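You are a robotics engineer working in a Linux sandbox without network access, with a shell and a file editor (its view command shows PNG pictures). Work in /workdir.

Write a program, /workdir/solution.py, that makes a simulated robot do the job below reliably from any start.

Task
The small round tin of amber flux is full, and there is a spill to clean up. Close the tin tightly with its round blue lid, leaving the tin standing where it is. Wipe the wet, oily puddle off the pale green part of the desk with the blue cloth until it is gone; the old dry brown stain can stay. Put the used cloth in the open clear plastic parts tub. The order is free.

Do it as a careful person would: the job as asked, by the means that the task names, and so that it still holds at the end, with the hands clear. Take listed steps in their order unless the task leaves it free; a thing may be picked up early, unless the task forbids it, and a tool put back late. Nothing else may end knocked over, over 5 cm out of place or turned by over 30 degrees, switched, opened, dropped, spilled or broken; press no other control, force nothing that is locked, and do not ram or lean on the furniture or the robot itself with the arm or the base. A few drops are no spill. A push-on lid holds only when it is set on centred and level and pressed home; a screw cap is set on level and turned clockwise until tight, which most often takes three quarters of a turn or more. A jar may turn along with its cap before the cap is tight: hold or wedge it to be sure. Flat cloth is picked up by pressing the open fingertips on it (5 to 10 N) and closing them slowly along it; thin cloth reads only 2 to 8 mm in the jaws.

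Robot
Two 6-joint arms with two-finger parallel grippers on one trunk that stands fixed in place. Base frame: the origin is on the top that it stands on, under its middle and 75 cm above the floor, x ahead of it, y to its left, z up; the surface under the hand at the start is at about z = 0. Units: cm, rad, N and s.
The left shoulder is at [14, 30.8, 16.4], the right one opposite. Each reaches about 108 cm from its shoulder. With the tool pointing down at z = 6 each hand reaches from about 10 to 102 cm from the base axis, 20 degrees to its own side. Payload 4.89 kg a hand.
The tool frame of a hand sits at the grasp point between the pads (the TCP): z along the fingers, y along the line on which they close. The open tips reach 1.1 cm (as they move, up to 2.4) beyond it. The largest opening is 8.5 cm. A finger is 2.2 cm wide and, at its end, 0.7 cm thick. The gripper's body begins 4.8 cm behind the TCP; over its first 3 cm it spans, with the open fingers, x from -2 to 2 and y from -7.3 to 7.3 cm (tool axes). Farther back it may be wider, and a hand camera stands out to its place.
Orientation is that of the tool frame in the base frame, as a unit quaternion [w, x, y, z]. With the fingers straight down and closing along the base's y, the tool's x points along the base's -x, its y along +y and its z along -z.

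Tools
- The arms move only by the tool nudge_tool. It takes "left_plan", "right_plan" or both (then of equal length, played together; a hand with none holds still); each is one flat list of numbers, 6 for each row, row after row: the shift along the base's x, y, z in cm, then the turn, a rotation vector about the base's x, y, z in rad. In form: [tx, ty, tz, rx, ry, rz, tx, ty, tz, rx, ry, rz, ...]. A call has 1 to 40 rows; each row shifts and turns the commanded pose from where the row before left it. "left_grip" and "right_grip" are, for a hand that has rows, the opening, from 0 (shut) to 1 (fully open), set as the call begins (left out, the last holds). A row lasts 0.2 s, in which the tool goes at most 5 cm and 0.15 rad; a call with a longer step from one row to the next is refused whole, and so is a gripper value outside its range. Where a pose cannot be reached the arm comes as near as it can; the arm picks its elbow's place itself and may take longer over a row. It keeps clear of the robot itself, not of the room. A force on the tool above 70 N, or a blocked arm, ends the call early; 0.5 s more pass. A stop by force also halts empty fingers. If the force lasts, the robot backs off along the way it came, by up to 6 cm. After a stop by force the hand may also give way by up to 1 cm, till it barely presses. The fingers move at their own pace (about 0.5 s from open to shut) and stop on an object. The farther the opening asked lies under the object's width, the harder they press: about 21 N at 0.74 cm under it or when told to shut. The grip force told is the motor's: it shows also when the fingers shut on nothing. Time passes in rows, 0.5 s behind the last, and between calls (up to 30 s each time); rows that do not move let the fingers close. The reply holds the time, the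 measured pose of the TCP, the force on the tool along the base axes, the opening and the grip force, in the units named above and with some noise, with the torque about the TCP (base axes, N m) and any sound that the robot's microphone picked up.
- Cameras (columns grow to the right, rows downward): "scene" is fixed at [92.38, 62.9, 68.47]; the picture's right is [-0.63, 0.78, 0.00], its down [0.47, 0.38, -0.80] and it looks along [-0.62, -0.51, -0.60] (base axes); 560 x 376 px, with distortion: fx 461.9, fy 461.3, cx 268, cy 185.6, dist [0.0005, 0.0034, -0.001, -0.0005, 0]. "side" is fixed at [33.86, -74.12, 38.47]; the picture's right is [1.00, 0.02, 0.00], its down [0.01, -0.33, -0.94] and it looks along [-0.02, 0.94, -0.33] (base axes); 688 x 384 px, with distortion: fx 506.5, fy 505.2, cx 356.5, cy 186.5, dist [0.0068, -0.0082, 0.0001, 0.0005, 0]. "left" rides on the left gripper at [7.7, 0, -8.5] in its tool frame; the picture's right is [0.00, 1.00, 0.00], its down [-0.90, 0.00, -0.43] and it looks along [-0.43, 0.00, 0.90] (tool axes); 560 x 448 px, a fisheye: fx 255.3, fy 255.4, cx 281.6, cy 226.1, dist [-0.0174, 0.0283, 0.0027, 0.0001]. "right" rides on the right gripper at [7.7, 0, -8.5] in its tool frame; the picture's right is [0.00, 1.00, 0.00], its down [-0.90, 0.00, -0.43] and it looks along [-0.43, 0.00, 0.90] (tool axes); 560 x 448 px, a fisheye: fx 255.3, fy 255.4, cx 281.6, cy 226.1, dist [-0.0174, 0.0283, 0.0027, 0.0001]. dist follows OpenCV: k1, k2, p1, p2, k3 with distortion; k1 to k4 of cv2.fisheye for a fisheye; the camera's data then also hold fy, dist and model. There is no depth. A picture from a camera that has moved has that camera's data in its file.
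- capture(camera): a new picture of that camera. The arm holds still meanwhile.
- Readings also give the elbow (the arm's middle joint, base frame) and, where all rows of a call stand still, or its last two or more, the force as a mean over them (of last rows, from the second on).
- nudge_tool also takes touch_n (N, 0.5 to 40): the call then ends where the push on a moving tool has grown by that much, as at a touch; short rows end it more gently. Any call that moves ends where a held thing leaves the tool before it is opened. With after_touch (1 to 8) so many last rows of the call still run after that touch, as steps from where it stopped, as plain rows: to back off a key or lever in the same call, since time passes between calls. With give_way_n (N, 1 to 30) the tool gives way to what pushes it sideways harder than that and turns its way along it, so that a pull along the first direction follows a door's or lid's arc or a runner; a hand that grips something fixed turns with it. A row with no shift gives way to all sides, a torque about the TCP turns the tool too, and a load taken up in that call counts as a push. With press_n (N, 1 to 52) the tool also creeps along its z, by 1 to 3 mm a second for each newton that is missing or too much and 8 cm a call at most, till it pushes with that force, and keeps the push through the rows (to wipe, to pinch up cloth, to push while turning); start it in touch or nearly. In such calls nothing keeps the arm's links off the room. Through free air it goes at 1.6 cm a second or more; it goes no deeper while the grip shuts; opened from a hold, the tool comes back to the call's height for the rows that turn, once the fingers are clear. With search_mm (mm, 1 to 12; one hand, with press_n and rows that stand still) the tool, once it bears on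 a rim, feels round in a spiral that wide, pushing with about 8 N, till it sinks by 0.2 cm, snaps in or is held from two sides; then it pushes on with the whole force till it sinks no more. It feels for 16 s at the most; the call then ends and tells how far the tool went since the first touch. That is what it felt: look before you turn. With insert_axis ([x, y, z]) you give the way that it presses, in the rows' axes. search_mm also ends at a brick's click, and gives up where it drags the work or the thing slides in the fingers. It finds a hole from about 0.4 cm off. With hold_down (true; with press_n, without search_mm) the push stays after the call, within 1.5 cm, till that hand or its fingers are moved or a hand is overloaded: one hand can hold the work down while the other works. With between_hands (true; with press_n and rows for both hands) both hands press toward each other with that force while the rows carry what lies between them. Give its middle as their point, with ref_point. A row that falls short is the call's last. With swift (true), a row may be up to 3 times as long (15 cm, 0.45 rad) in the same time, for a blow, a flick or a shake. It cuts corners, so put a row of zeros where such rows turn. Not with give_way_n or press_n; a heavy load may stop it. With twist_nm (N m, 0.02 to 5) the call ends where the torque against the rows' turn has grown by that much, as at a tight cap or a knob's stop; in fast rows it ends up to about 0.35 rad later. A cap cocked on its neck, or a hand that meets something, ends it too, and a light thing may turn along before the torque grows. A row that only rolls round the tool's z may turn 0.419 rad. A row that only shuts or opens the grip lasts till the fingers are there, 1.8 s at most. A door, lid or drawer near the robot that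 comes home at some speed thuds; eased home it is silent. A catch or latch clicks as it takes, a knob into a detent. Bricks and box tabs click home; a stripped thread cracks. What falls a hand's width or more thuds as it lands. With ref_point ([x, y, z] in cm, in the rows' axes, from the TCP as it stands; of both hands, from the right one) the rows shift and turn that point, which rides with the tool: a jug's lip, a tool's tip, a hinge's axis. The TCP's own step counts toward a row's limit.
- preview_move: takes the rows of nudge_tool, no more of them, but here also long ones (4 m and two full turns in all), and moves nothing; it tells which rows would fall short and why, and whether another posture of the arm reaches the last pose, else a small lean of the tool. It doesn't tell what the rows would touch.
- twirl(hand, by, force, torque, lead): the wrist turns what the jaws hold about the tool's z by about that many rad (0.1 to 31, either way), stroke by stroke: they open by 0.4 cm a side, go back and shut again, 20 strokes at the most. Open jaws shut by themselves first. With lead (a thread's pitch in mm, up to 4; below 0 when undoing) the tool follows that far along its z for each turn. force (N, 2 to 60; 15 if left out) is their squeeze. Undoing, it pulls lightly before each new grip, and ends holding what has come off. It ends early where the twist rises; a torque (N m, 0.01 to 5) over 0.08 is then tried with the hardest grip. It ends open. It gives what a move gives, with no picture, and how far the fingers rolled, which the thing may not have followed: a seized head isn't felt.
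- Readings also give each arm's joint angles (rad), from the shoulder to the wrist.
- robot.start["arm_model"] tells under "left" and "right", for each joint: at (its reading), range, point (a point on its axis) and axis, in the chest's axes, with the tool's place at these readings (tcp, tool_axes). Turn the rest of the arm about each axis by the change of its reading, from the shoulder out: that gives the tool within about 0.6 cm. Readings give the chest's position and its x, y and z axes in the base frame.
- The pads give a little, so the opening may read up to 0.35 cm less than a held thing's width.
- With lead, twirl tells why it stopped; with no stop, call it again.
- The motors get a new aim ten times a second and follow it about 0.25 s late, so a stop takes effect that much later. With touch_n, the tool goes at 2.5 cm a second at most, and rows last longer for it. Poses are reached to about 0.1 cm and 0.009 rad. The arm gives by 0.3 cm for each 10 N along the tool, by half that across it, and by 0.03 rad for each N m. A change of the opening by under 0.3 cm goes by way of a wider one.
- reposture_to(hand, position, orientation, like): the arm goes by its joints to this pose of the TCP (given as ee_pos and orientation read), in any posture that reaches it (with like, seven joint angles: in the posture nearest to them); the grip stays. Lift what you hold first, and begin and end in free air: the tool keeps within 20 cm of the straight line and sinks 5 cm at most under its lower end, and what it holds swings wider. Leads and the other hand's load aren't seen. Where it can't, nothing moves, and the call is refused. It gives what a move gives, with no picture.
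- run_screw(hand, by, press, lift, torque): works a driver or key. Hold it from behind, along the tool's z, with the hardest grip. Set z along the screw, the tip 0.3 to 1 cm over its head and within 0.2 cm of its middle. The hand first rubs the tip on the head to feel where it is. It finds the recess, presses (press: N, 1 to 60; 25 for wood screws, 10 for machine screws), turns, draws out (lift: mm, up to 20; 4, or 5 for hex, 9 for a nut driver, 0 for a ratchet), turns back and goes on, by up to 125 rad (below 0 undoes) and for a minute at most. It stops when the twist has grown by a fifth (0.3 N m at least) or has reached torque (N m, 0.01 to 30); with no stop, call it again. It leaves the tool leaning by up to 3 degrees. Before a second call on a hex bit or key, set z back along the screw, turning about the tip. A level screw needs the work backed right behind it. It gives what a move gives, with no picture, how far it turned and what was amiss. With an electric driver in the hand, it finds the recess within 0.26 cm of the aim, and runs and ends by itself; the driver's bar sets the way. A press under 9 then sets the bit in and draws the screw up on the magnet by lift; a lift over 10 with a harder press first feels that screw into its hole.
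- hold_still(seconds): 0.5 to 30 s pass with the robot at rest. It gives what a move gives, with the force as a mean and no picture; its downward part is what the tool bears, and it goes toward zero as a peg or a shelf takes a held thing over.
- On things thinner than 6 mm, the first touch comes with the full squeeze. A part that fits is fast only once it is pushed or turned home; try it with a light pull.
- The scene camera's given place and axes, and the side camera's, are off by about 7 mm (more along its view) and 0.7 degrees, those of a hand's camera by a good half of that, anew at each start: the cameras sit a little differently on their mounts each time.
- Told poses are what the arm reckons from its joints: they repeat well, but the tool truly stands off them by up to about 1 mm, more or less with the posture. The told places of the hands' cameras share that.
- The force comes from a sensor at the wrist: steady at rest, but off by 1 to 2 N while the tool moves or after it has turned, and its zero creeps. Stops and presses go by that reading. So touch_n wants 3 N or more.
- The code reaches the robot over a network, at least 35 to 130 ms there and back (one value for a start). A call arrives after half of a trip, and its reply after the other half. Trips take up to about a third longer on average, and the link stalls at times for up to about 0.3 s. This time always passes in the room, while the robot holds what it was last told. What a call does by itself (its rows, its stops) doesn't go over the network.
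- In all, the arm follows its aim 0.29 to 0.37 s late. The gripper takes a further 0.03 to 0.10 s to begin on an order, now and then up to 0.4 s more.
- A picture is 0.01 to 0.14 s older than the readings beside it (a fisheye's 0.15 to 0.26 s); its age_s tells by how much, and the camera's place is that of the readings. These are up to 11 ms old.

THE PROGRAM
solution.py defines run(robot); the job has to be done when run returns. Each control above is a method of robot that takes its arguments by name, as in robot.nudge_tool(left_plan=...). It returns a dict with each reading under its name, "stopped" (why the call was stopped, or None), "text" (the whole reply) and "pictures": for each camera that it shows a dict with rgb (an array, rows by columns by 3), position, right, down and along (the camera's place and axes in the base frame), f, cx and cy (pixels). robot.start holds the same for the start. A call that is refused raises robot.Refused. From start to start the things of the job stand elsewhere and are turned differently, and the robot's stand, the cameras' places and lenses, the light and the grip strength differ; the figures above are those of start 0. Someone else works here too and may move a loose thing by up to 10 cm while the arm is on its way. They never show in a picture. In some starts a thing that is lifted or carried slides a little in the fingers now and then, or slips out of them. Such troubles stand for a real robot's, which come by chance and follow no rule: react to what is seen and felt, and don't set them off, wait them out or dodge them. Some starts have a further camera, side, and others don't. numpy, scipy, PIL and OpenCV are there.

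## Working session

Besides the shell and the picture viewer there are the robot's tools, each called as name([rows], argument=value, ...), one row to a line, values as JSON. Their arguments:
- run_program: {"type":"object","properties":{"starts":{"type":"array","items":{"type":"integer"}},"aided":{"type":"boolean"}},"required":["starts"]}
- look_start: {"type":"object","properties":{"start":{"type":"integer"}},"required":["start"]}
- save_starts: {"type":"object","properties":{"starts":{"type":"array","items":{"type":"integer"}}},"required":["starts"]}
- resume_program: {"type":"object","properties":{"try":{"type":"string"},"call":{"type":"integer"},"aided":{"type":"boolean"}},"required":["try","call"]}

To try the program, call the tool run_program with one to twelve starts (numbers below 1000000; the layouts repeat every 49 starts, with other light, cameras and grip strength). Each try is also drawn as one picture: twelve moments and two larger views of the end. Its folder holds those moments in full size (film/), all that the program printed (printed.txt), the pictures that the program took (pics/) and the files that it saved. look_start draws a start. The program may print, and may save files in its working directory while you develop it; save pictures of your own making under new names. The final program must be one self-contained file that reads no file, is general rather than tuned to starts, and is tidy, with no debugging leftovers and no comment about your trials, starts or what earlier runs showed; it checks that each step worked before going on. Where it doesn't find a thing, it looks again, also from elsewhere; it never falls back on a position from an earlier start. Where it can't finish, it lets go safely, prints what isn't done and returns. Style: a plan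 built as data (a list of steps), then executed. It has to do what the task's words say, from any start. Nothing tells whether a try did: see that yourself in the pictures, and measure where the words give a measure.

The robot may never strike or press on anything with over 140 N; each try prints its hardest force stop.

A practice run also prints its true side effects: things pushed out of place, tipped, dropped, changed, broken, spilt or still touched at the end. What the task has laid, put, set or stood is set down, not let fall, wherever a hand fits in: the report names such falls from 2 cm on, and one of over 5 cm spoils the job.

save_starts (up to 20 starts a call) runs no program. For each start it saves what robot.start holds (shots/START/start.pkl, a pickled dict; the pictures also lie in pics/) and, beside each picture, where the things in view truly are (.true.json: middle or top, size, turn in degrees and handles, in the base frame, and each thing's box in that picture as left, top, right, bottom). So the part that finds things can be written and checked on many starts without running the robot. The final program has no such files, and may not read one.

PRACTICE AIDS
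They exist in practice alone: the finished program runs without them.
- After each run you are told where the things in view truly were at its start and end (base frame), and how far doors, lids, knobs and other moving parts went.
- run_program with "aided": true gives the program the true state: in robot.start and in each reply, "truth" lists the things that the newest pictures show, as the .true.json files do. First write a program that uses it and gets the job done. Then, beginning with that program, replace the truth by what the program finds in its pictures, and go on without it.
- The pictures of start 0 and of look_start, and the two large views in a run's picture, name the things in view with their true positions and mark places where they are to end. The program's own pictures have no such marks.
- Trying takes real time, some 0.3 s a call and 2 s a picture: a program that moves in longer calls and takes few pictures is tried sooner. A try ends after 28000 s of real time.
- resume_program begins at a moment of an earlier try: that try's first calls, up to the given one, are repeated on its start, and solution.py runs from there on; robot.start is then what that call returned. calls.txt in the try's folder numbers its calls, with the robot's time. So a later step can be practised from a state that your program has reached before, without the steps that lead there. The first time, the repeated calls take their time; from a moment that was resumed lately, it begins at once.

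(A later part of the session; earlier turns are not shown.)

```bash
cd /workdir; ls; cat build.sh; cat mkexp.sh; wc -l src/*.py; ls runs | tail -20
```

```text
__pycache__
base_dev.py
build.sh
cam_dev.py
lib_dev.py
mkexp.sh
pics
runs
shots
solution.py
src
src_old
src_v1
start0
t_cal.py
t_cal2.py
t_cal3.py
t_cal4.py
t_clut.py
t_find.py
t_glare.py
t_pud.py
t_pud2.py
t_scene.py
v
#!/bin/bash
# build.sh [final | dev "python lines"]
cd /workdir
cat src/a_head.py src/b_view.py src/c_disc.py src/d_find.py src/e_hand.py src/f_steps.py > solution.py
if [ "$1" != final ]; then cat src/z_dev.py >> solution.py; echo "$2" >> solution.py; fi
python3 -m py_compile solution.py && python3 -m pyflakes solution.py 2>/dev/null; wc -l solution.py
#!/bin/bash
./build.sh dev "$2" >/dev/null; cat $1 >> solution.py
   39 src/a_head.py
  128 src/b_view.py
  182 src/c_disc.py
  102 src/d_find.py
  166 src/e_hand.py
  401 src/f_steps.py
   61 src/z_dev.py
 1079 total
011_start0
011_start12
011_start2
011_start21
011_start26
011_start4
012_start21
013_start26
014_start12
014_start21
014_start29
014_start3
014_start4
014_start5
015_start4
016_start21
016_start29
016_start3
016_start4
017_start21
```

```bash
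cd /workdir; cat src/a_head.py src/b_view.py
```

```text
"""Close the flux tin, wipe up the puddle and put the cloth in the parts tub.

Lengths are in cm, angles in rad, forces in N, places in the base frame.
The list PLAN, near the end, holds the jobs and their steps; run() executes it.
"""
import math
from collections import namedtuple
from itertools import islice

import cv2
import numpy as np
from scipy import ndimage
from scipy.optimize import least_squares
from scipy.spatial.transform import Rotation

# The things. A disc is a round coloured face: its height on the desk, and +1 for amber or -1 for blue.
Disc = namedtuple("Disc", "name radius height sign")
FLUX = Disc("tin", 2.25, 1.66, 1)
LABEL = Disc("lid", 2.19, 0.7, -1)
LID_RADIUS, TIN_HEIGHT, CLOSED_HEIGHT = 2.55, 1.7, 1.9
TUB_SIZE, TUB_CORNER, TUB_RIM = (21.6, 12.3), 2.0, 6.6

# Where things are looked for, and the places from which the hands survey that area.
DESK = ((4.0, -40.0), (68.0, 72.0))
STATIONS = ((47, 20), (47, -8), (47, 45), (32, 6), (20, 14), (58, 15))

# The robot.
CAMERA_BACK, CAMERA_UP = 7.7, 8.5        # of a hand's camera from the grasp point
MOUNT_SPREAD = (0.4, 0.4, 0.7, 0.007, 0.007, 0.007)
ARM_OFFSET = 13.3                        # of the hand from the plane in which its arm bends
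SHOULDER_LENGTH, SHOULDER_RADIUS = 20.0, 6.0
RIGHT_REST, LEFT_STRETCH = (62.0, -36.0), 66.0  # where the idle hands wait
HIGH, LOW = 26.0, 7.5                    # heights of the grasp point for surveying and for close work
AROUND_LID, HOLD_LID, ON_LID = 0.78, 0.4, 0.3  # openings
TIPS = 2.35                              # how far the fingertips reach past the grasp point when on the lid


class Setback(Exception):
    """The check of a step has failed."""


# ---------------------------------------------------------------- geometry

def unit(angle):
    """The level unit vector, or vectors, at a bearing."""
    angle = np.asarray(angle, float)
    return np.stack([np.cos(angle), np.sin(angle)], -1)


def bearing(vector):
    return math.atan2(vector[1], vector[0])


def at(xy, z):
    """Points of the desk's plane, lifted to height z."""
    xy = np.asarray(xy, float)[..., :2]
    return np.concatenate([xy, np.full(xy.shape[:-1] + (1,), float(z))], -1)


def apart(a, b):
    """The level distance between two places."""
    return float(np.linalg.norm(np.asarray(a)[:2] - np.asarray(b)[:2]))


def downward(yaw):
    """Fingers down; the hand's camera looks toward the bearing yaw."""
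    return Rotation.from_euler("z", yaw) * Rotation.from_euler("y", math.pi)


class Grid:
    """A level raster: rows run along x, columns along y."""

    def __init__(self, low, high, step):
        self.low, self.step = np.asarray(low, float)[:2], step
        axes = [np.arange(a, b, step) for a, b in zip(self.low, high)]
        self.xy = np.stack(np.meshgrid(*axes, indexing="ij"), -1)

    @classmethod
    def around(cls, centre, reach, step):
        centre = np.asarray(centre, float)[:2]
        return cls(centre - reach, centre + reach + step / 2, step)

    def place(self, cell):
        return self.low + self.step * np.asarray(cell, float)

    def read(self, image, xy):
        cells = (np.asarray(xy) - self.low) / self.step
        return ndimage.map_coordinates(image, np.moveaxis(cells, -1, 0), order=1, mode="nearest")

    def blur(self, image, sigma):
        return cv2.GaussianBlur(image, (0, 0), sigma / self.step)

    def disc(self, radius):
        n = int(radius / self.step)
        span = np.arange(-n, n + 1) * self.step
        return (np.hypot(span[:, None], span) <= radius).astype(np.uint8)


class View:
    """A picture and its camera; mount is the shift and turn that correct the camera's told pose."""

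    def __init__(self, picture, mount=None):
        self.picture = picture
        self.rgb = np.asarray(picture["rgb"], np.float32)
        self.fisheye = picture.get("model") == "fisheye"
        self.origin, self.axes = self.pose(np.zeros(6) if mount is None else mount)

    def pose(self, mount):
        axes = np.column_stack([self.picture[k] for k in ("right", "down", "along")])
        origin = np.asarray(self.picture["position"], float) + axes @ mount[:3]
        return origin, axes @ Rotation.from_rotvec(mount[3:]).as_matrix()

    def rays(self, points):
        return (np.asarray(points, float) - self.origin) @ self.axes

    def pixels(self, points):
        p = self.picture
        x, y, z = np.moveaxis(self.rays(points), -1, 0)
        k = np.r_[np.asarray(p.get("dist", []), float), np.zeros(5)]
        if self.fisheye:
            r = np.hypot(x, y) + 1e-9
            t = np.arctan2(r, z)
            scale = t * np.polyval([k[3], k[2], k[1], k[0], 1], t * t) / r
            a, b, inside = x * scale, y * scale, t < 1.05
        else:
            a, b = x / np.maximum(z, 1e-3), y / np.maximum(z, 1e-3)
            r2 = np.minimum(a * a + b * b, 4.0)
            scale, inside = np.polyval([k[4], k[1], k[0], 1], r2), r2 < 2
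            a, b = (a * scale + 2 * k[2] * a * b + k[3] * (r2 + 2 * a * a),
                    b * scale + 2 * k[3] * a * b + k[2] * (r2 + 2 * b * b))
        u, v = p["f"] * a + p["cx"], p.get("fy", p["f"]) * b + p["cy"]
        rows, columns = self.rgb.shape[:2]
        inside = inside & (u >= 1) & (u <= columns - 2) & (v >= 1) & (v <= rows - 2)
        if self.fisheye:  # the gripper fills the foot of a hand's picture
            inside &= (b < 0.11) | ((np.abs(a) < 0.2) & (b < 0.5))
        return u.astype(np.float32), v.astype(np.float32), inside

    def colours(self, points):
        """The colours at a 2-D array of points, and which of them are in sight."""
        u, v, inside = self.pixels(points)
        rgb = cv2.remap(self.rgb, u, v, cv2.INTER_CUBIC, borderMode=cv2.BORDER_REPLICATE)
        return np.clip(rgb, 0, 255), inside

    def plan(self, grid, z):
        """The picture as seen from straight above, true for things at height z."""
        return self.colours(at(grid.xy, z))


def warmth(rgb):
    """Above zero for amber, below zero for blue, much the same in light and in shade."""
    return np.log((rgb[..., 0] + 12) / (rgb[..., 2] + 12))


def blueness(rgb):
    """High for the deep blue of lid and cloth, low for the robot's sky blue."""
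    return np.log((rgb[..., 2] + 12) / (rgb[..., :2].max(-1) + 12))


def lightness(rgb):
    return np.log(rgb.mean(-1) + 12)


def patches(mask):
    """The connected parts of a mask, largest first."""
    labels, count = ndimage.label(mask)
    sizes = np.bincount(labels.ravel(), minlength=count + 1)[1:]
    return [labels == i + 1 for i in np.argsort(-sizes)[:12]]
```

```bash
cd /workdir; cat src/c_disc.py src/d_find.py
```

```text
# ---------------------------------------------------------------- seeing tin and lid

Outline = namedtuple("Outline", "view place radius rays")


class Spot:
    """A disc at one place: its outlines in a hand's pictures, and how the fingers best come at it."""

    def __init__(self, disc, place):
        self.disc, self.place = disc, np.array(place, float)
        self.outlines, self.yaw, self.run_up = [], 0.0, 0.0


def trace(view, disc, centre, reach):
    """Points where the disc's colour ends, on spokes from a guessed centre."""
    spokes = unit(np.linspace(0, 2 * math.pi, 96, endpoint=False))
    radii = np.arange(disc.radius - reach - 0.2, disc.radius + reach + 0.2, 0.02)
    rgb, _ = view.colours(centre + at(spokes[:, None] * radii[:, None], 0))
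    colour = disc.sign * (rgb[..., 0] - rgb[..., 2])
    fall = -ndimage.gaussian_filter1d(colour, 2.5, axis=1, order=1, mode="nearest")
    rows, k = np.arange(len(spokes)), 10 + fall[:, 10:-10].argmax(1)
    before, peak, after = fall[rows, k - 1], fall[rows, k], fall[rows, k + 1]
    shift = np.clip((after - before) / np.maximum(2 * (2 * peak - before - after), 1e-6), -1, 1)
    edge = spokes * (radii[k] + 0.02 * shift)[:, None]
    return edge[(peak > 0.9) & (disc.sign * warmth(rgb[rows, k - 10]) > 0.25)]


def fit_circle(points, radius):
    """A circle of about this radius through most of the points, and which of them lie on it."""
    def misses(q):
        return np.r_[np.linalg.norm(points - q[:2], axis=1) - q[2], 0.15 * (q[2] - radius)]
    q = np.array([0, 0, radius], float)
    for scale in (0.2, 0.04):
        q = least_squares(misses, q, loss="cauchy", f_scale=scale).x
    return q[:2], q[2], np.abs(misses(q)[:-1]) < 0.08


def outline(view, disc, guess):
    """The outline of the flux or of the lid's label close to a guessed point, or None."""
    centre = np.array(guess, float)
    for reach in (0.9, 0.5, 0.25):
        edge = trace(view, disc, centre, reach)
        if len(edge) < 20:
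            return None
        middle, radius, close = fit_circle(edge, disc.radius)
        points = centre + at(edge[close], 0)
        centre = centre + at(middle, 0)
    if close.sum() < 65 or abs(radius / disc.radius - 1) > 0.11:
        return None
    return Outline(view, centre, radius, view.rays(points))


def circle(seen, mount, z):
    """The centre and radius that an outline has at height z."""
    origin, axes = seen.view.pose(mount)
    rays = seen.rays @ axes.T
    points = rays[:, :2] * ((z - origin[2]) / rays[:, 2:])
    x, y, rest = np.linalg.lstsq(np.c_[2 * points, np.ones(len(points))], (points ** 2).sum(1), rcond=None)[0]
    return np.array([origin[0] + x, origin[1] + y, math.sqrt(rest + x * x + y * y)])


def calibrate(spots):
    """The camera's mount error and the spots' places that fit all outlines best, and the worst miss."""
    usual = np.array([(spot.disc.height, spot.disc.radius) for spot in spots])

    def misses(q):
        return np.array([circle(seen, q[:6], z) - (x, y, radius)
                         for spot, (x, y, z, radius) in zip(spots, q[6:].reshape(-1, 4))
                         for seen in spot.outlines])

    def cost(q):
        odd = q[6:].reshape(-1, 4)[:, 2:] - usual
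        return np.r_[(misses(q) / (0.02, 0.02, 0.04)).ravel(), q[:6] / MOUNT_SPREAD,
                     np.arcsinh(odd[:, 0] / 0.06), odd[:, 1] / 0.05]

    start = np.concatenate([np.zeros(6)] + [np.r_[spot.place, spot.disc.radius] for spot in spots])
    q = least_squares(cost, start, x_scale="jac").x
    return q[:6], q[6:].reshape(-1, 4)[:, :3], float(np.abs(misses(q)).max())


def disc_hints(view, disc, z=None):
    """Places where a round spot of the disc's colour and size shows, each with a score."""
    grid = Grid(*DESK, 0.25)
    core = grid.disc(1.6).astype(np.float32)
    core /= core.sum()
    rgb, seen = view.plan(grid, disc.height if z is None else z)
    hue = warmth(rgb) if disc.sign > 0 else 2 * blueness(rgb)
    smooth = grid.blur(hue, 0.3)
    around = np.sort([np.roll(smooth, tuple(np.rint(step / grid.step).astype(int)), (0, 1))
                      for step in 3.2 * unit(np.arange(12) * math.pi / 6)], axis=0)
    score = cv2.filter2D(hue, -1, core) - around[-3]
    if disc.sign > 0:  # flux is smooth, brass wool is not
        light = lightness(rgb)
        score -= 9 * cv2.filter2D(np.abs(light - grid.blur(light, 0.4)), -1, core)
    score[cv2.erode(seen.astype(np.uint8), grid.disc(1.8)) == 0] = 0
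    peaks = (score == ndimage.maximum_filter(score, 15)) & (score > 0.2)
    return [(grid.place(cell), float(score[tuple(cell)])) for cell in np.argwhere(peaks)]


def disc_in(view, disc, near):
    """The disc's outline within a hand's breadth of a point, lying on the desk or on something, or None."""
    for z in (near[2], disc.height, disc.height + 3):
        hints = sorted(disc_hints(view, disc, z), key=lambda hint: -hint[1])
        for xy in [xy for xy, _ in hints if apart(xy, near) < 14] + [near]:
            seen = outline(view, disc, at(xy, z))
            if seen:
                return seen
    return None


def label_near(view, near):
    """The middle of the lid's label within a hand's breadth of a point, however the lid leans, or None."""
    grid = Grid.around(near, 14, 0.2)
    rgb, seen = view.plan(grid, near[2])
    mask = ((blueness(grid.blur(rgb, 0.1)) > 0.2) & seen).astype(np.uint8)
    mask = ndimage.binary_fill_holes(cv2.morphologyEx(mask, cv2.MORPH_CLOSE, grid.disc(0.4))).astype(np.uint8)
    parts = patches(cv2.morphologyEx(mask, cv2.MORPH_OPEN, grid.disc(1.2)))
    middles = [grid.xy[part].mean(0) for part in parts if 8 < part.sum() * grid.step ** 2 < 28]
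    return at(min(middles, key=lambda xy: apart(xy, near)), near[2]) if middles else None


def meeting(sights):
    """The point nearest to lines of sight, each given as a view and a point, and the worst miss."""
    rays = [(view.origin, (point - view.origin) / np.linalg.norm(point - view.origin)) for view, point in sights]
    across = np.vstack([np.eye(3) - np.outer(ray, ray) for _, ray in rays])
    offsets = np.concatenate([origin - ray * (ray @ origin) for origin, ray in rays])
    point = np.linalg.lstsq(across, offsets, rcond=None)[0]
    return point, float(np.abs(across @ point - offsets).max())


def clutter(views, spot):
    """Maps of what stands beside a disc and of what reaches above it.

    A point in space is taken only if it looks dark or edged in all the views.
    """
    grid = Grid.around(spot.place, 8, 0.1)
    foot = spot.place[2] - spot.disc.height
    levels = foot + np.arange(0.6, 4.7, 0.4)
    taken = np.ones((len(levels),) + grid.xy.shape[:2], np.float32)
    for view in views:
        def miss(points, z):
            rays = points - view.origin
            return np.linalg.norm((view.origin - spot.place)[:2]
                                  + rays[..., :2] * ((z - view.origin[2]) / rays[..., 2:]), axis=-1)
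        for layer, z in zip(taken, levels):
            points = at(grid.xy, z)
            rgb, seen = view.colours(points)
            light = grid.blur(lightness(rgb), 0.07)
            slope = np.hypot(*np.gradient(light, grid.step))
            busy = np.clip(np.maximum(slope - 0.6, 3 * (np.percentile(light[seen], 70) - light - 0.8)), 0, 1)
            top = miss(points, spot.place[2])
            itself = np.minimum(top, miss(points, foot)) < LID_RADIUS + 0.15
            if spot.disc is FLUX:
                bare = top < FLUX.radius - 0.35
                busy = np.where(bare, np.clip(slope - 0.9, 0, 1), busy)
                itself &= ~bare
            busy = cv2.dilate(np.where(itself, 0, busy).astype(np.float32), grid.disc(0.1))
            np.minimum(layer, np.where(seen, busy, 1), out=layer)
    return grid, taken.max(0), taken[levels > spot.place[2] + 0.8].max(0)


def approaches(views, spot, run_ups):
    """Pairs of a yaw and a level run-up along it, those that keep clearest of other things first."""
    grid, beside, above = clutter(views, spot)

    def nearness(gap):
        return np.exp(-np.maximum(gap, 0) / 0.3) * grid.step ** 2

    def cost(option):
        yaw, run_up = option
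        offset = grid.xy - spot.place[:2]
        along, across = offset @ unit(yaw), np.abs(offset @ unit(yaw + math.pi / 2))
        fingers = np.hypot(np.maximum(np.abs(along - run_up / 2) - abs(run_up) / 2 - 1.1, 0),
                           np.maximum(np.abs(across - 3.3) - 0.9, 0))
        presser = np.hypot(np.maximum(np.abs(along) - 1.1, 0), np.maximum(np.abs(across - 1.65) - 0.4, 0))
        lid = np.hypot(along - run_up, across) - LID_RADIUS
        return ((beside * nearness(fingers)).sum() + (above * (nearness(lid) + nearness(presser))).sum()
                + 0.03 * abs(yaw) + 0.02 * abs(run_up))

    return sorted(((yaw, run_up) for yaw in np.radians(np.arange(-90, 91, 15)) for run_up in run_ups), key=cost)


# ---------------------------------------------------------------- seeing cloth, puddle and tub

Cloth = namedtuple("Cloth", "centre yaw points")
Puddle = namedtuple("Puddle", "centre points")
Tub = namedtuple("Tub", "centre yaw score")


def cloth_in(view, z):
    """The largest stretch of deep blue, taken to lie at height z, or None."""
    grid = Grid(*DESK, 0.25)
    rgb, seen = view.plan(grid, z)
    mask = ((blueness(grid.blur(rgb, 0.2)) > 0.22) & seen).astype(np.uint8)
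    mask = cv2.morphologyEx(mask, cv2.MORPH_CLOSE, grid.disc(0.5))
    parts = patches(cv2.morphologyEx(mask, cv2.MORPH_OPEN, grid.disc(1.0)))
    if not parts or parts[0].sum() * grid.step ** 2 < 45:
        return None
    points = grid.xy[parts[0]]
    depth = ndimage.distance_transform_edt(parts[0])
    inner = grid.xy[depth > 0.6 * depth.max()]
    centre = inner[np.linalg.norm(inner - points.mean(0), axis=1).argmin()]
    _, (length, breadth), degrees = cv2.minAreaRect(points.astype(np.float32))
    yaw = math.radians(degrees) + (math.pi / 2 if breadth > length else 0)
    period = math.pi if max(length, breadth) > 1.3 * min(length, breadth) else math.pi / 2
    return Cloth(centre, (yaw + period / 2) % period - period / 2, points)


def puddles_in(view, least_area=3.0, least_tint=0.06):
    """Sharp-edged olive blots on the pale desk, largest first; brown ones do not count."""
    grid = Grid(*DESK, 0.2)
    rgb, seen = view.plan(grid, 0)
    rgb = grid.blur(rgb, 0.15)
    tint = np.log((rgb[..., 1] + 12) / (rgb[..., 2] + 12))
    red = np.log((rgb[..., 0] + 12) / (rgb[..., 1] + 12))
    light = lightness(rgb)
    levels = np.clip(128 + 200 * tint, 0, 255).astype(np.uint8)
    excess = tint - (cv2.medianBlur(levels, 71).astype(np.float32) - 128) / 200
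    bright = np.percentile(light[seen], 85) if seen.any() else np.inf
    mask = ((excess > least_tint) & seen & (light > bright - 1.1)).astype(np.uint8)
    labels, count = ndimage.label(cv2.morphologyEx(mask, cv2.MORPH_OPEN, grid.disc(0.25)))
    found = []
    for part in (labels == i + 1 for i in range(count)):
        if not least_area <= part.sum() * grid.step ** 2 <= 150:
            continue
        away = ndimage.distance_transform_edt(~ndimage.binary_fill_holes(part)) * grid.step
        ring = (away > 0.3) & (away < 0.9)
        step = np.median(tint[part]) - np.percentile(tint[ring], 75)
        on_pale_desk = (seen[ring].all() and np.median(red[ring]) < 0.15
                        and np.ptp(np.percentile(light[ring], (10, 90))) < 0.6
                        and -0.1 < np.median(light[ring]) - np.median(light[part]) < 0.5)
        olive = np.median(red[part]) - np.median(red[ring]) < 0.2 * step
        if on_pale_desk and olive and step > least_tint:
            found.append(Puddle(grid.xy[part].mean(0), grid.xy[part]))
    return sorted(found, key=lambda p: -len(p.points))


def tub_rim(yaw, grow=0.0):
    """Evenly spaced points of the tub's rim about its middle, and the outward directions there."""
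    half = np.array(TUB_SIZE) / 2 - TUB_CORNER
    points, normals = [], []
    for quarter, corner in enumerate(half * [(1, 1), (-1, 1), (-1, -1), (1, -1)]):
        turn = quarter * math.pi / 2
        length = 2 * half[(quarter + 1) % 2]
        for back in np.arange(length, 0, -0.8):
            points.append(corner - back * unit(turn + math.pi / 2))
            normals.append(unit(turn))
        for bend in np.arange(4) * math.pi / 8:
            points.append(corner)
            normals.append(unit(turn + bend))
    axes = np.array([unit(yaw), unit(yaw + math.pi / 2)])
    return (np.array(points) + (TUB_CORNER + grow) * np.array(normals)) @ axes, np.array(normals) @ axes


def tub_in(view):
    """The tub by its rim, a pale line of known shape and height, or None."""
    grid = Grid(*DESK, 0.25)
    rgb, seen = view.plan(grid, TUB_RIM)
    light = grid.blur(np.log(rgb.min(-1) + 12), 0.15)
    seen &= blueness(rgb) < 0.22
    ridges = []
    for across in unit(np.arange(12) * math.pi / 12):
        sides = np.maximum(grid.read(light, grid.xy + 0.75 * across), grid.read(light, grid.xy - 0.75 * across))
        ridges.append(np.clip((light - sides) / 0.15, 0, 1) * seen)
    ridges = np.pad(np.array(ridges, np.float32), ((0, 0), (60, 60), (60, 60)))
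    best = Tub(None, 0.0, 0.0)
    for yaw in np.radians(np.arange(-90, 90, 2)):
        points, normals = tub_rim(yaw)
        kinds = np.rint(np.arctan2(normals[:, 1], normals[:, 0]) * 12 / math.pi).astype(int) % 12
        votes = np.zeros(light.shape, np.float32)
        for kind, (i, j) in zip(kinds, np.rint(points / grid.step).astype(int) + 60):
            votes += ridges[kind, i:i + light.shape[0], j:j + light.shape[1]]
        if votes.max() / len(points) > best.score:
            cell = np.unravel_index(votes.argmax(), votes.shape)
            best = Tub(grid.place(cell), yaw, float(votes.max()) / len(points))
    return best if best.score > 0.48 else None


def within_tub(tub, points):
    """How far the points lie inside the tub's rim."""
    offset = np.abs((points - tub.centre) @ np.array([unit(tub.yaw), unit(tub.yaw + math.pi / 2)]).T)
    return (np.array(TUB_SIZE) / 2 - offset).min(-1)
```

```bash
cd /workdir; cat src/e_hand.py
```

```text
# ---------------------------------------------------------------- moving

STILL = np.zeros(6)

# A held thing: the opening below which it is gone, and where and how it can be put back.
Load = namedtuple("Load", "name least_width home yaw")


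class Hand:
    """One arm, which works with its fingers pointing down."""

    def __init__(self, robot, side):
        self.robot, self.side = robot, side
        self.base = np.array(robot.start["arm_model"][side]["point"][0][:2], float)
        self.mount, self.spots = np.zeros(6), []
        self.holding, self.heard_snap = None, False
        self.read(robot.start)

    def read(self, reply):
        w, x, y, z = reply[f"{self.side}_orientation"]
        self.turn = Rotation.from_quat([x, y, z, w])
        self.yaw = bearing(self.turn.apply([-1, 0, 0]))
        self.pos = np.array(reply[f"{self.side}_ee_pos"], float)
        self.width = float(reply[f"{self.side}_width"])

    def plan(self, rows):
        return {f"{self.side}_plan": [float(value) for row in rows for value in row]}

    def nudge(self, rows, grip=None, **how):
        """Plays rows until they end or are stopped, and returns the last reply."""
        if grip is not None:
            how[f"{self.side}_grip"] = float(min(grip, 1))
        for first in range(0, len(rows), 40):
            reply = self.robot.nudge_tool(**self.plan(rows[first:first + 40]), **how)
            self.read(reply)
            self.heard_snap |= "snap" in reply["text"]
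            if reply["stopped"]:
                break
        load = self.holding
        if load and (self.width < load.least_width or "left the tool" in (reply["stopped"] or "")):
            self.holding = None
            raise Setback(f"the {load.name} slipped out of the fingers")
        return reply

    def rows(self, poses, pace, swivel=0.14):
        """Rows that lead straight from pose to pose, each given as x, y, z and yaw."""
        upright = (downward(self.yaw) * self.turn.inv()).as_rotvec()
        rows, last = [np.r_[0, 0, 0, np.clip(upright, -0.08, 0.08)]], np.r_[self.pos, self.yaw]
        for pose in poses:
            step, last = pose - last, pose
            count = max(1, math.ceil(np.linalg.norm(step[:3]) / pace), math.ceil(abs(step[3]) / swivel))
            rows += [np.r_[step[:3], 0, 0, step[3]] / count] * count
        return rows

    def route(self, xy, z, yaw, over):
        """Poses that lead up to a height, round the arm's base to a place, and down."""
        start, end = np.r_[self.pos[:2], max(self.pos[2], over), self.yaw], np.r_[xy[:2], max(z, over), yaw]
        ends = np.array([start[:2], end[:2]]) - self.base
        bearings, radii = [bearing(e) for e in ends], np.linalg.norm(ends, axis=1)
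        poses = []
        for share in np.linspace(0, 1, 2 + int(abs(bearings[1] - bearings[0]) / 0.7)):
            place = self.base + np.interp(share, (0, 1), radii) * unit(np.interp(share, (0, 1), bearings))
            poses.append(np.r_[place, (start + share * (end - start))[2:]])
        return poses + [np.r_[xy[:2], z, yaw]]

    def reaches(self, xy, z, yaw, over=LOW):
        """Whether the hand can get there, with its camera clear of the robot's pole."""
        if np.linalg.norm(xy[:2] - CAMERA_BACK * unit(yaw)) < 10:
            return False
        rows = self.rows(self.route(xy, z, yaw, over), 100, 3)
        return "fall short" not in self.robot.preview_move(**self.plan(rows))["text"]

    def go(self, xy, z, yaw=None, over=LOW, grip=None, pace=4.0):
        """Travels to a place, not lower than over on the way, and comes to rest there."""
        xy, yaw = np.asarray(xy, float), self.yaw if yaw is None else yaw
        for _ in range(3):  # after a press the arm springs back, and may stop as if it had lost something
            reply = self.nudge(self.rows(self.route(xy, z, yaw, over), pace) + [STILL] * 3, grip)
            if reply["stopped"] and "left the tool" not in reply["stopped"]:
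                break
            if np.linalg.norm(self.pos - at(xy, z)) < 0.5:
                return
        raise Setback(f"the {self.side} hand did not arrive: {reply['stopped'] or 'out of reach'}")

    def rise(self, z, pace=2.0):
        self.go(self.pos, max(z, self.pos[2]), over=0, pace=pace)

    def feel(self, xy, z, pace=0.3):
        """Creeps straight to a point, and tells whether it touched something on the way."""
        return bool(self.nudge(self.rows([np.r_[xy[:2], z, self.yaw]], pace) + [STILL], touch_n=4)["stopped"])

    def press(self, force, rows=6, grip=None):
        self.nudge([STILL] * rows, grip, press_n=force)

    def open_to(self, grip):
        self.holding = None
        self.nudge([STILL] * 4, grip)

    def look(self):
        return View(self.robot.capture(camera=self.side)["pictures"][self.side], self.mount)


class Bench:
    """The two hands, and what is known of the things."""

    def __init__(self, robot):
        self.robot = robot
        self.left, self.right = Hand(robot, "left"), Hand(robot, "right")
        self.hand, self.swing = self.left, 0.0
        self.views = [View(picture) for picture in robot.start["pictures"].values()]
        self.tin = self.lid = self.lid_home = self.label = None
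        self.cloth = self.puddle = self.tub = None

    def shoulder_gap(self, swing, xy):
        """The level gap from a place to the left shoulder, with that arm swung to a bearing."""
        offset = np.asarray(xy)[:2] - self.left.base
        return math.hypot(max(offset @ unit(swing - math.pi / 2) - SHOULDER_LENGTH, 0),
                          max(abs(offset @ unit(swing)) - SHOULDER_RADIUS, 0))

    def use(self, *places):
        """Chooses the hand that suits the places, moves the other arm aside and returns the hand."""
        if self.hand.holding:
            return self.hand
        cramped = any(apart(xy, self.left.base) < 30 for xy in places)
        if cramped or (self.hand is self.right and all(xy[1] < 24 for xy in places)):
            needed = next((swing for swing in np.radians(np.arange(50, 116, 2))
                           if all(self.shoulder_gap(swing, xy) > 12 for xy in places)), math.radians(116))
            self.swing = max(self.swing, needed)
            rest = self.left.base + LEFT_STRETCH * unit(self.swing) + ARM_OFFSET * unit(self.swing - math.pi / 2)
            self.hand, idle = self.right, self.left
        else:
            self.hand, idle, rest, self.swing = self.left, self.right, np.array(RIGHT_REST), 0.0
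        if apart(idle.pos, rest) > 1:
            idle.go(rest, HIGH + 4, 0.0, over=HIGH)
        return self.hand

    def look_at(self, xy, z=HIGH, yaws=(0.0, 0.7, -0.7, 1.4, -1.4)):
        """A picture from above a place, at the first yaw that can be reached, or None."""
        xy = np.asarray(xy, float)[:2]
        hand = self.use(xy)
        for yaw in yaws:
            if hand.reaches(xy, z, yaw, z):
                hand.go(xy, z, yaw, over=z)
                self.views = self.views[-7:] + [hand.look()]
                return self.views[-1]
        return None

    def search(self, name, last, hints_in, confirm):
        """Looks where a thing last was, then where pictures hint at it, surveying more as needed."""
        tried = []
        for station in (None,) + STATIONS:
            if station is not None:
                self.look_at(station)
            hints = [hint for view in self.views for hint in hints_in(view)]
            support = [own + sum(score for other, score in hints if apart(other, xy) < 4) for xy, own in hints]
            places = [hints[i][0] for i in np.argsort(support)[::-1]]
            for xy in ([] if last is None else [last]) + places:
                if all(apart(xy, other) > 4 for other in tried):
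                    tried.append(xy)
                    found = confirm(xy)
                    if found is not None:
                        return found
                    if station is None and len(tried) >= 2:
                        break
        raise Setback(f"the {name} was not found")
```

```bash
cd /workdir; cat src/f_steps.py
```

```text
# ---------------------------------------------------------------- closing the tin

ON_RAY = -3.5  # how far along its yaw from a disc the hand stands, to see it where it would see a held lid


def find_disc(bench, disc, last, sighted):
    def confirm(xy):
        for yaws in ((0.0, 0.7, -0.7), (-0.9, 0.9)):
            view = bench.look_at(xy, 20, yaws)
            place = view and sighted(view, at(xy, disc.height))
            if place is not None:
                return Spot(disc, place)
        return None

    def hints_in(view):
        return [hint for hint in disc_hints(view, disc) if hint[0][1] > -15]
    return bench.search(disc.name, last and last.place, hints_in, confirm)


def find_lid(bench):
    bench.lid = find_disc(bench, LABEL, bench.lid, label_near)


def find_tin(bench):
    def sighted(view, near):
        seen = disc_in(view, FLUX, near)
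        return seen and seen.place
    bench.tin = find_disc(bench, FLUX, bench.tin, sighted)


def stand_over(hand, spot, yaw, ahead=0.0, z=LOW):
    hand.go(spot.place[:2] + ahead * unit(yaw), z + max(spot.place[2] - FLUX.height, 0), yaw, pace=2.5)


def views_around(hand, spot):
    """Yields pictures of a spot from one side after another."""
    hand.open_to(AROUND_LID)
    for yaw in (0.8, -0.8, 0.0, -1.4, 1.4, 0.4, -0.4):
        if hand.reaches(spot.place, 11, yaw, 11):
            stand_over(hand, spot, yaw, z=11)
            yield hand.look()


def ways_to(hand, spot, views, run_ups):
    """Yields the best pairs of yaw and run-up that the hand can reach."""
    for yaw, run_up in approaches(views, spot, run_ups)[:8 * len(run_ups)]:
        poses = ((0, spot.place[2] + 1.5), (run_up, LOW), (ON_RAY, LOW))
        if all(hand.reaches(spot.place[:2] + ahead * unit(yaw), z, yaw) for ahead, z in poses):
            yield yaw, run_up


def add_outline(hand, spot, view):
    """Adds the disc's outline from a picture, calibrates with it, and tells whether it showed."""
    seen = disc_in(view, spot.disc, spot.place)
    if seen is None:
        return False
    if not spot.outlines:
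        spot.place = seen.place
    spot.outlines.append(seen)
    spots = [other for other in hand.spots[-3:] if other is not spot] + [spot]
    mount, places, miss = calibrate(spots)
    if miss > 0.15:
        hand.spots = []
        raise Setback(f"the views of the {spot.disc.name} disagree")
    hand.mount, hand.spots = mount, spots
    for each, place in zip(spots, places):
        each.place = place
    return True


def study(hand, spot, run_ups):
    """Measures a disc from several sides and chooses the yaw and run-up for the fingers."""
    for view in views_around(hand, spot):
        if add_outline(hand, spot, view) and len(spot.outlines) == 3:
            break
    if len(spot.outlines) < 2:
        raise Setback(f"the {spot.disc.name} could not be measured")
    views = [View(seen.view.picture, hand.mount) for seen in spot.outlines]
    for spot.yaw, spot.run_up in islice(ways_to(hand, spot, views, run_ups), 4):
        for ahead in (ON_RAY, 0):
            stand_over(hand, spot, spot.yaw, ahead)
            showed = add_outline(hand, spot, hand.look())
        if showed:
            return
    raise Setback(f"no clear way to the {spot.disc.name} was found")


def study_tin(bench):
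    study(bench.use(bench.tin.place, bench.lid.place), bench.tin, (0.0, -3.0, 3.0))


def study_lid(bench):
    study(bench.hand, bench.lid, (0.0,))
    if bench.lid_home is None or apart(bench.lid_home.place, bench.tin.place) < 7:
        bench.lid_home = bench.lid


def take_hold(bench):
    """Lowers the open fingers past the lid and shuts them on its edge."""
    hand, lid, home = bench.hand, bench.lid, bench.lid_home
    if hand.feel(lid.place, lid.place[2] + 0.5):
        if hand.pos[2] > lid.place[2] + 1.5:
            raise Setback("the fingers met something beside the lid")
        hand.go(lid.place, hand.pos[2] + 0.4, over=0)
    hand.open_to(HOLD_LID)
    if abs(hand.width - 2 * LID_RADIUS) > 0.4:
        raise Setback("the lid is not squarely in the fingers")
    hand.holding = Load("lid", 2 * LID_RADIUS - 0.8, home.place, home.yaw)


def label_in_hand(hand, view, near):
    """The middle of the held lid's label near a point, both in the tool frame."""
    seen = outline(view, LABEL, hand.pos + hand.turn.apply(near))
    if seen is None:
        raise Setback("the lid is askew in the fingers")
    return hand.turn.inv().apply(seen.place - hand.pos)


def grip_lid(bench):
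    hand, lid = bench.hand, bench.lid
    hand.go(lid.place, lid.place[2] + 3.3, lid.yaw, grip=AROUND_LID)
    seen = outline(hand.look(), LABEL, lid.place)
    if seen is None or apart(seen.place, lid.place) > 0.3:
        raise Setback("the lid has moved")
    take_hold(bench)
    bench.label = label_in_hand(hand, hand.look(), hand.turn.inv().apply(lid.place - hand.pos))


def carry_lid(bench):
    """Carries the lid over the tin, and makes sure that neither has shifted."""
    hand, tin = bench.hand, bench.tin
    bench.lid = Spot(LABEL, bench.lid.place)
    hand.go(tin.place, max(LOW, hand.pos[2]), tin.yaw, pace=2.5)
    view = hand.look()
    label = label_in_hand(hand, view, bench.label)
    if np.linalg.norm(label - bench.label) > 0.1:
        raise Setback("the lid has slid in the fingers")
    if (np.abs(np.linalg.norm(trace(view, FLUX, tin.place, 0.5), axis=1) - FLUX.radius) < 0.15).sum() < 16:
        raise Setback("the tin has moved")
    bench.label = label


def set_lid(bench):
    """Lowers the lid onto the tin, pushes it lightly over the rim and lets go."""
    hand, tin = bench.hand, bench.tin
    goal = tin.place + (0, 0, TIN_HEIGHT - FLUX.height + LABEL.height) - downward(tin.yaw).apply(bench.label)
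    start, hover = goal[:2] + tin.run_up * unit(tin.yaw), goal[2] + 0.35
    bench.lid = Spot(LABEL, tin.place)
    if tin.run_up:
        hand.go(start, LOW)
    if hand.feel(start, hover, 0.4) or hand.feel(goal, hover):
        raise Setback("the lid met something on its way to the tin")
    if not hand.feel(goal, goal[2] - 0.6, 0.1):
        raise Setback("the lid did not meet the tin")
    hand.holding, hand.heard_snap = None, False
    hand.press(7, rows=12)
    hand.open_to(AROUND_LID)
    hand.rise(hand.pos[2] + 2.0, pace=0.8)


def pressed_home(hand, tin):
    """Presses on the lid with the fingertips; its height and its snap tell whether it is home."""
    home = tin.place[2] - FLUX.height + CLOSED_HEIGHT + TIPS
    hand.open_to(ON_LID)
    touched = hand.feel(tin.place, home - 0.6, 0.2)
    if touched:
        hand.press(28, rows=12)
    proud = hand.pos[2] - home
    hand.rise(LOW, pace=0.8)
    return touched and -0.4 < proud < (0.3 if hand.heard_snap else 0.05)


def press_lid(bench):
    if not pressed_home(bench.hand, bench.tin):
        raise Setback("the lid did not go home")


def check_tin(bench):
    hand, tin = bench.hand, bench.tin
    hand.go(tin.place, 11, tin.yaw, grip=AROUND_LID)
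    label = label_near(hand.look(), tin.place + (0, 0, CLOSED_HEIGHT - FLUX.height))
    if label is None or apart(label, tin.place) > 1.0:
        raise Setback("the lid is not seen on the tin")
    return True


def settle_lid(bench):
    """After a mishap: presses the lid home if it is nearly so, or else lays it flat on the desk."""
    if bench.lid_home is None:
        return False
    lid, tin = bench.lid, bench.tin
    hand = bench.use(lid.place)
    sights = ((view, label_near(view, lid.place)) for view in views_around(hand, lid))
    sights = list(islice((sight for sight in sights if sight[1] is not None), 3))
    place, miss = meeting(sights) if len(sights) > 1 else (None, np.inf)
    if miss > 0.6:
        raise Setback("the lid could not be measured")
    lid.place = place
    if place[2] < LABEL.height + 0.3:
        return False
    capped = apart(place, tin.place) < 0.6
    if capped:
        stand_over(hand, tin, tin.yaw)
        if pressed_home(hand, tin):
            return check_tin(bench)
    way = next(ways_to(hand, lid, [view for view, _ in sights], (0.0, -3.0, 3.0)), None)
    if way is None:
        raise Setback("no clear way to the lid was found")
    hand.go(place, place[2] + 3.3, way[0], over=place[2] + 5.5, grip=AROUND_LID)
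    take_hold(bench)
    seat = hand.pos
    hand.feel(seat, seat[2] + 0.7)
    blocked = hand.feel(seat, seat[2] + 2.5)
    if blocked:
        hand.feel(seat, seat[2] + 0.6)
        hand.feel(seat[:2] + (way[1] or -3.0) * unit(way[0]), seat[2] + 0.6)
    elif capped and len(trace(hand.look(), FLUX, tin.place, 0.9)) < 8:
        hand.feel(seat, seat[2] - 0.3)
        hand.open_to(AROUND_LID)
        hand.rise(LOW)
        raise Setback("the lid sticks on the tin")
    put_back(bench)
    bench.lid = Spot(LABEL, bench.lid_home.place)
    return False


def put_back(bench):
    """Sets down what the hand holds where it came from, lets go and rises."""
    hand = bench.hand
    load, height = hand.holding, max(hand.pos[2], LOW)
    if load:
        hand.go(load.home, height, load.yaw, pace=2.5)
        hand.feel(load.home, 1.3, 0.45)
    if load or hand.width > 4.3:
        hand.open_to(AROUND_LID)
    hand.rise(height)
    hand.open_to(AROUND_LID)


# ---------------------------------------------------------------- wiping and putting away

CARRY, ASIDE = 19.0, 20.0  # the height at which the cloth hangs free; how far beside it the camera sees well


def find_puddle(bench):
    if bench.puddle is not None:
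        return

    def confirm(xy):
        view = bench.look_at(xy, 16)
        return view and next((p for p in puddles_in(view) if apart(p.centre, xy) < 5), None)
    bench.puddle = bench.search("puddle", None, lambda view: [(p.centre, 1.0) for p in puddles_in(view)], confirm)


def find_cloth(bench):
    if bench.hand.holding:
        return

    def confirm(xy):
        for _ in range(3):
            view = bench.look_at(xy[:2] + (5, 0), 18)
            cloth = view and cloth_in(view, 0.5)
            if cloth is None or apart(cloth.centre, xy) < 3:
                return cloth
            xy = cloth.centre
        return None

    def hints_in(view):
        cloth = cloth_in(view, 0.5)
        return [(cloth.centre, len(cloth.points))] if cloth else []
    bench.cloth = bench.search("cloth", bench.cloth and bench.cloth.centre, hints_in, confirm)


def pinch_cloth(bench):
    if bench.hand.holding:
        return
    hand, cloth = bench.hand, bench.cloth
    hand.go(cloth.centre, 9, cloth.yaw, over=9, grip=0.8)
    view = hand.look()
    now, in_sight = cloth_in(view, 0.5), view.pixels(at(cloth.points, 0.5))[2]
    if now is None or not in_sight.any() or apart(now.points.mean(0), cloth.points[in_sight].mean(0)) > 2.5:
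        raise Setback("the cloth has moved")
    if not hand.feel(cloth.centre, 1.0, 0.45):
        raise Setback("the fingers did not meet the cloth")
    hand.press(7, rows=4)
    for grip in (0.6, 0.4, 0.2, 0.0):
        hand.press(7, rows=3, grip=grip)
    if not 0.15 < hand.width < 3.0:
        hand.open_to(0.8)
        raise Setback("the cloth was not pinched up")
    hand.holding = Load("cloth", 0.1, cloth.centre, cloth.yaw)
    hand.rise(CARRY)


def wipe(bench):
    hand, puddle = bench.hand, bench.puddle
    yaw = 0.0
    if bench.tin is not None and apart(bench.tin.place, puddle.centre) < 16:
        yaw = bearing(bench.tin.place[:2] - puddle.centre) % math.pi - math.pi / 2
    hand.go(puddle.centre, 6, yaw, over=CARRY, pace=2.5)
    if not hand.feel(puddle.centre, 1.5, 0.4):
        raise Setback("the cloth did not meet the desk")
    reach = np.linalg.norm(puddle.points - puddle.centre, axis=1).max()
    turns = np.linspace(0, 1, 79)
    spiral = (reach * np.sin(math.pi * turns))[:, None] * unit(turns * 12 * math.pi)
    reply = hand.nudge([np.r_[step, 0, 0, 0, 0] for step in np.diff(spiral, axis=0)], press_n=6)
    if reply["stopped"]:
        raise Setback(f"the wiping was stopped: {reply['stopped']}")
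    hand.rise(CARRY)


def check_desk(bench):
    hand, puddle = bench.hand, bench.puddle
    hand.go(puddle.centre + (4, ASIDE), CARRY, 0.0, over=CARRY, pace=2.5)
    left = [p for p in puddles_in(hand.look(), 0.4) if apart(p.centre, puddle.centre) < 8]
    if left:
        bench.puddle = left[0]
        raise Setback("some of the puddle is left")
    return True


def find_tub(bench):
    hand = bench.hand
    for xy in ((47, 8), (47, -8), (40, 20), (55, -20)):
        hand.go(xy, HIGH, 0.0, over=CARRY, pace=2.5)
        bench.tub = tub_in(hand.look())
        if bench.tub:
            return
    raise Setback("the tub was not found")


def stow_cloth(bench):
    hand, tub = bench.hand, bench.tub
    hand.go(tub.centre, 20, tub.yaw, over=HIGH, pace=2.5)
    hand.feel(tub.centre, 8.0, 0.5)
    hand.open_to(0.5)
    hand.rise(20, pace=1.0)


def check_tub(bench):
    view = bench.look_at(bench.tub.centre + (5, 0), 22)
    tub, cloth = view and tub_in(view), view and cloth_in(view, TUB_RIM)
    if not tub or not cloth or (within_tub(tub, cloth.points) > -0.5).mean() < 0.7:
        raise Setback("the cloth is not seen to lie in the tub")
    return True


def steady_cloth(bench):
    """Brings the hand up, with the cloth if it still holds it."""
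    hand = bench.hand
    if not hand.holding:
        hand.open_to(0.8)
    hand.rise(CARRY)


def clear_hands(bench):
    put_back(bench)
    bench.hand.rise(CARRY)


# ---------------------------------------------------------------- the plan

# A step raises Setback if its check fails, and returns True once it has seen the job's goal reached.
Job = namedtuple("Job", "goal steps recovery tries")

PLAN = [
    Job("close the tin",
        [find_lid, settle_lid, find_tin, study_tin, study_lid, grip_lid, carry_lid, set_lid, press_lid, check_tin],
        put_back, 10),
    Job("wipe up the puddle",
        [find_puddle, find_cloth, pinch_cloth, wipe, check_desk], steady_cloth, 6),
    Job("put the cloth in the tub",
        [find_cloth, pinch_cloth, find_tub, stow_cloth, check_tub], steady_cloth, 5),
]


def attempt(bench, steps):
    """Runs steps until one fails or reports the goal, and tells whether the goal was reached."""
    for step in steps:
        try:
            if step(bench):
                return True
        except (Setback, bench.robot.Refused, ValueError) as trouble:
            print(f"{step.__name__}: {trouble}")
            break
    return False


def run(robot):
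    bench = Bench(robot)
    for job in PLAN:
        for _ in range(job.tries):
            if attempt(bench, job.steps):
                print(f"done: {job.goal}")
                break
            attempt(bench, [job.recovery])
        else:
            print(f"NOT DONE: {job.goal}")
    attempt(bench, [clear_hands])
```

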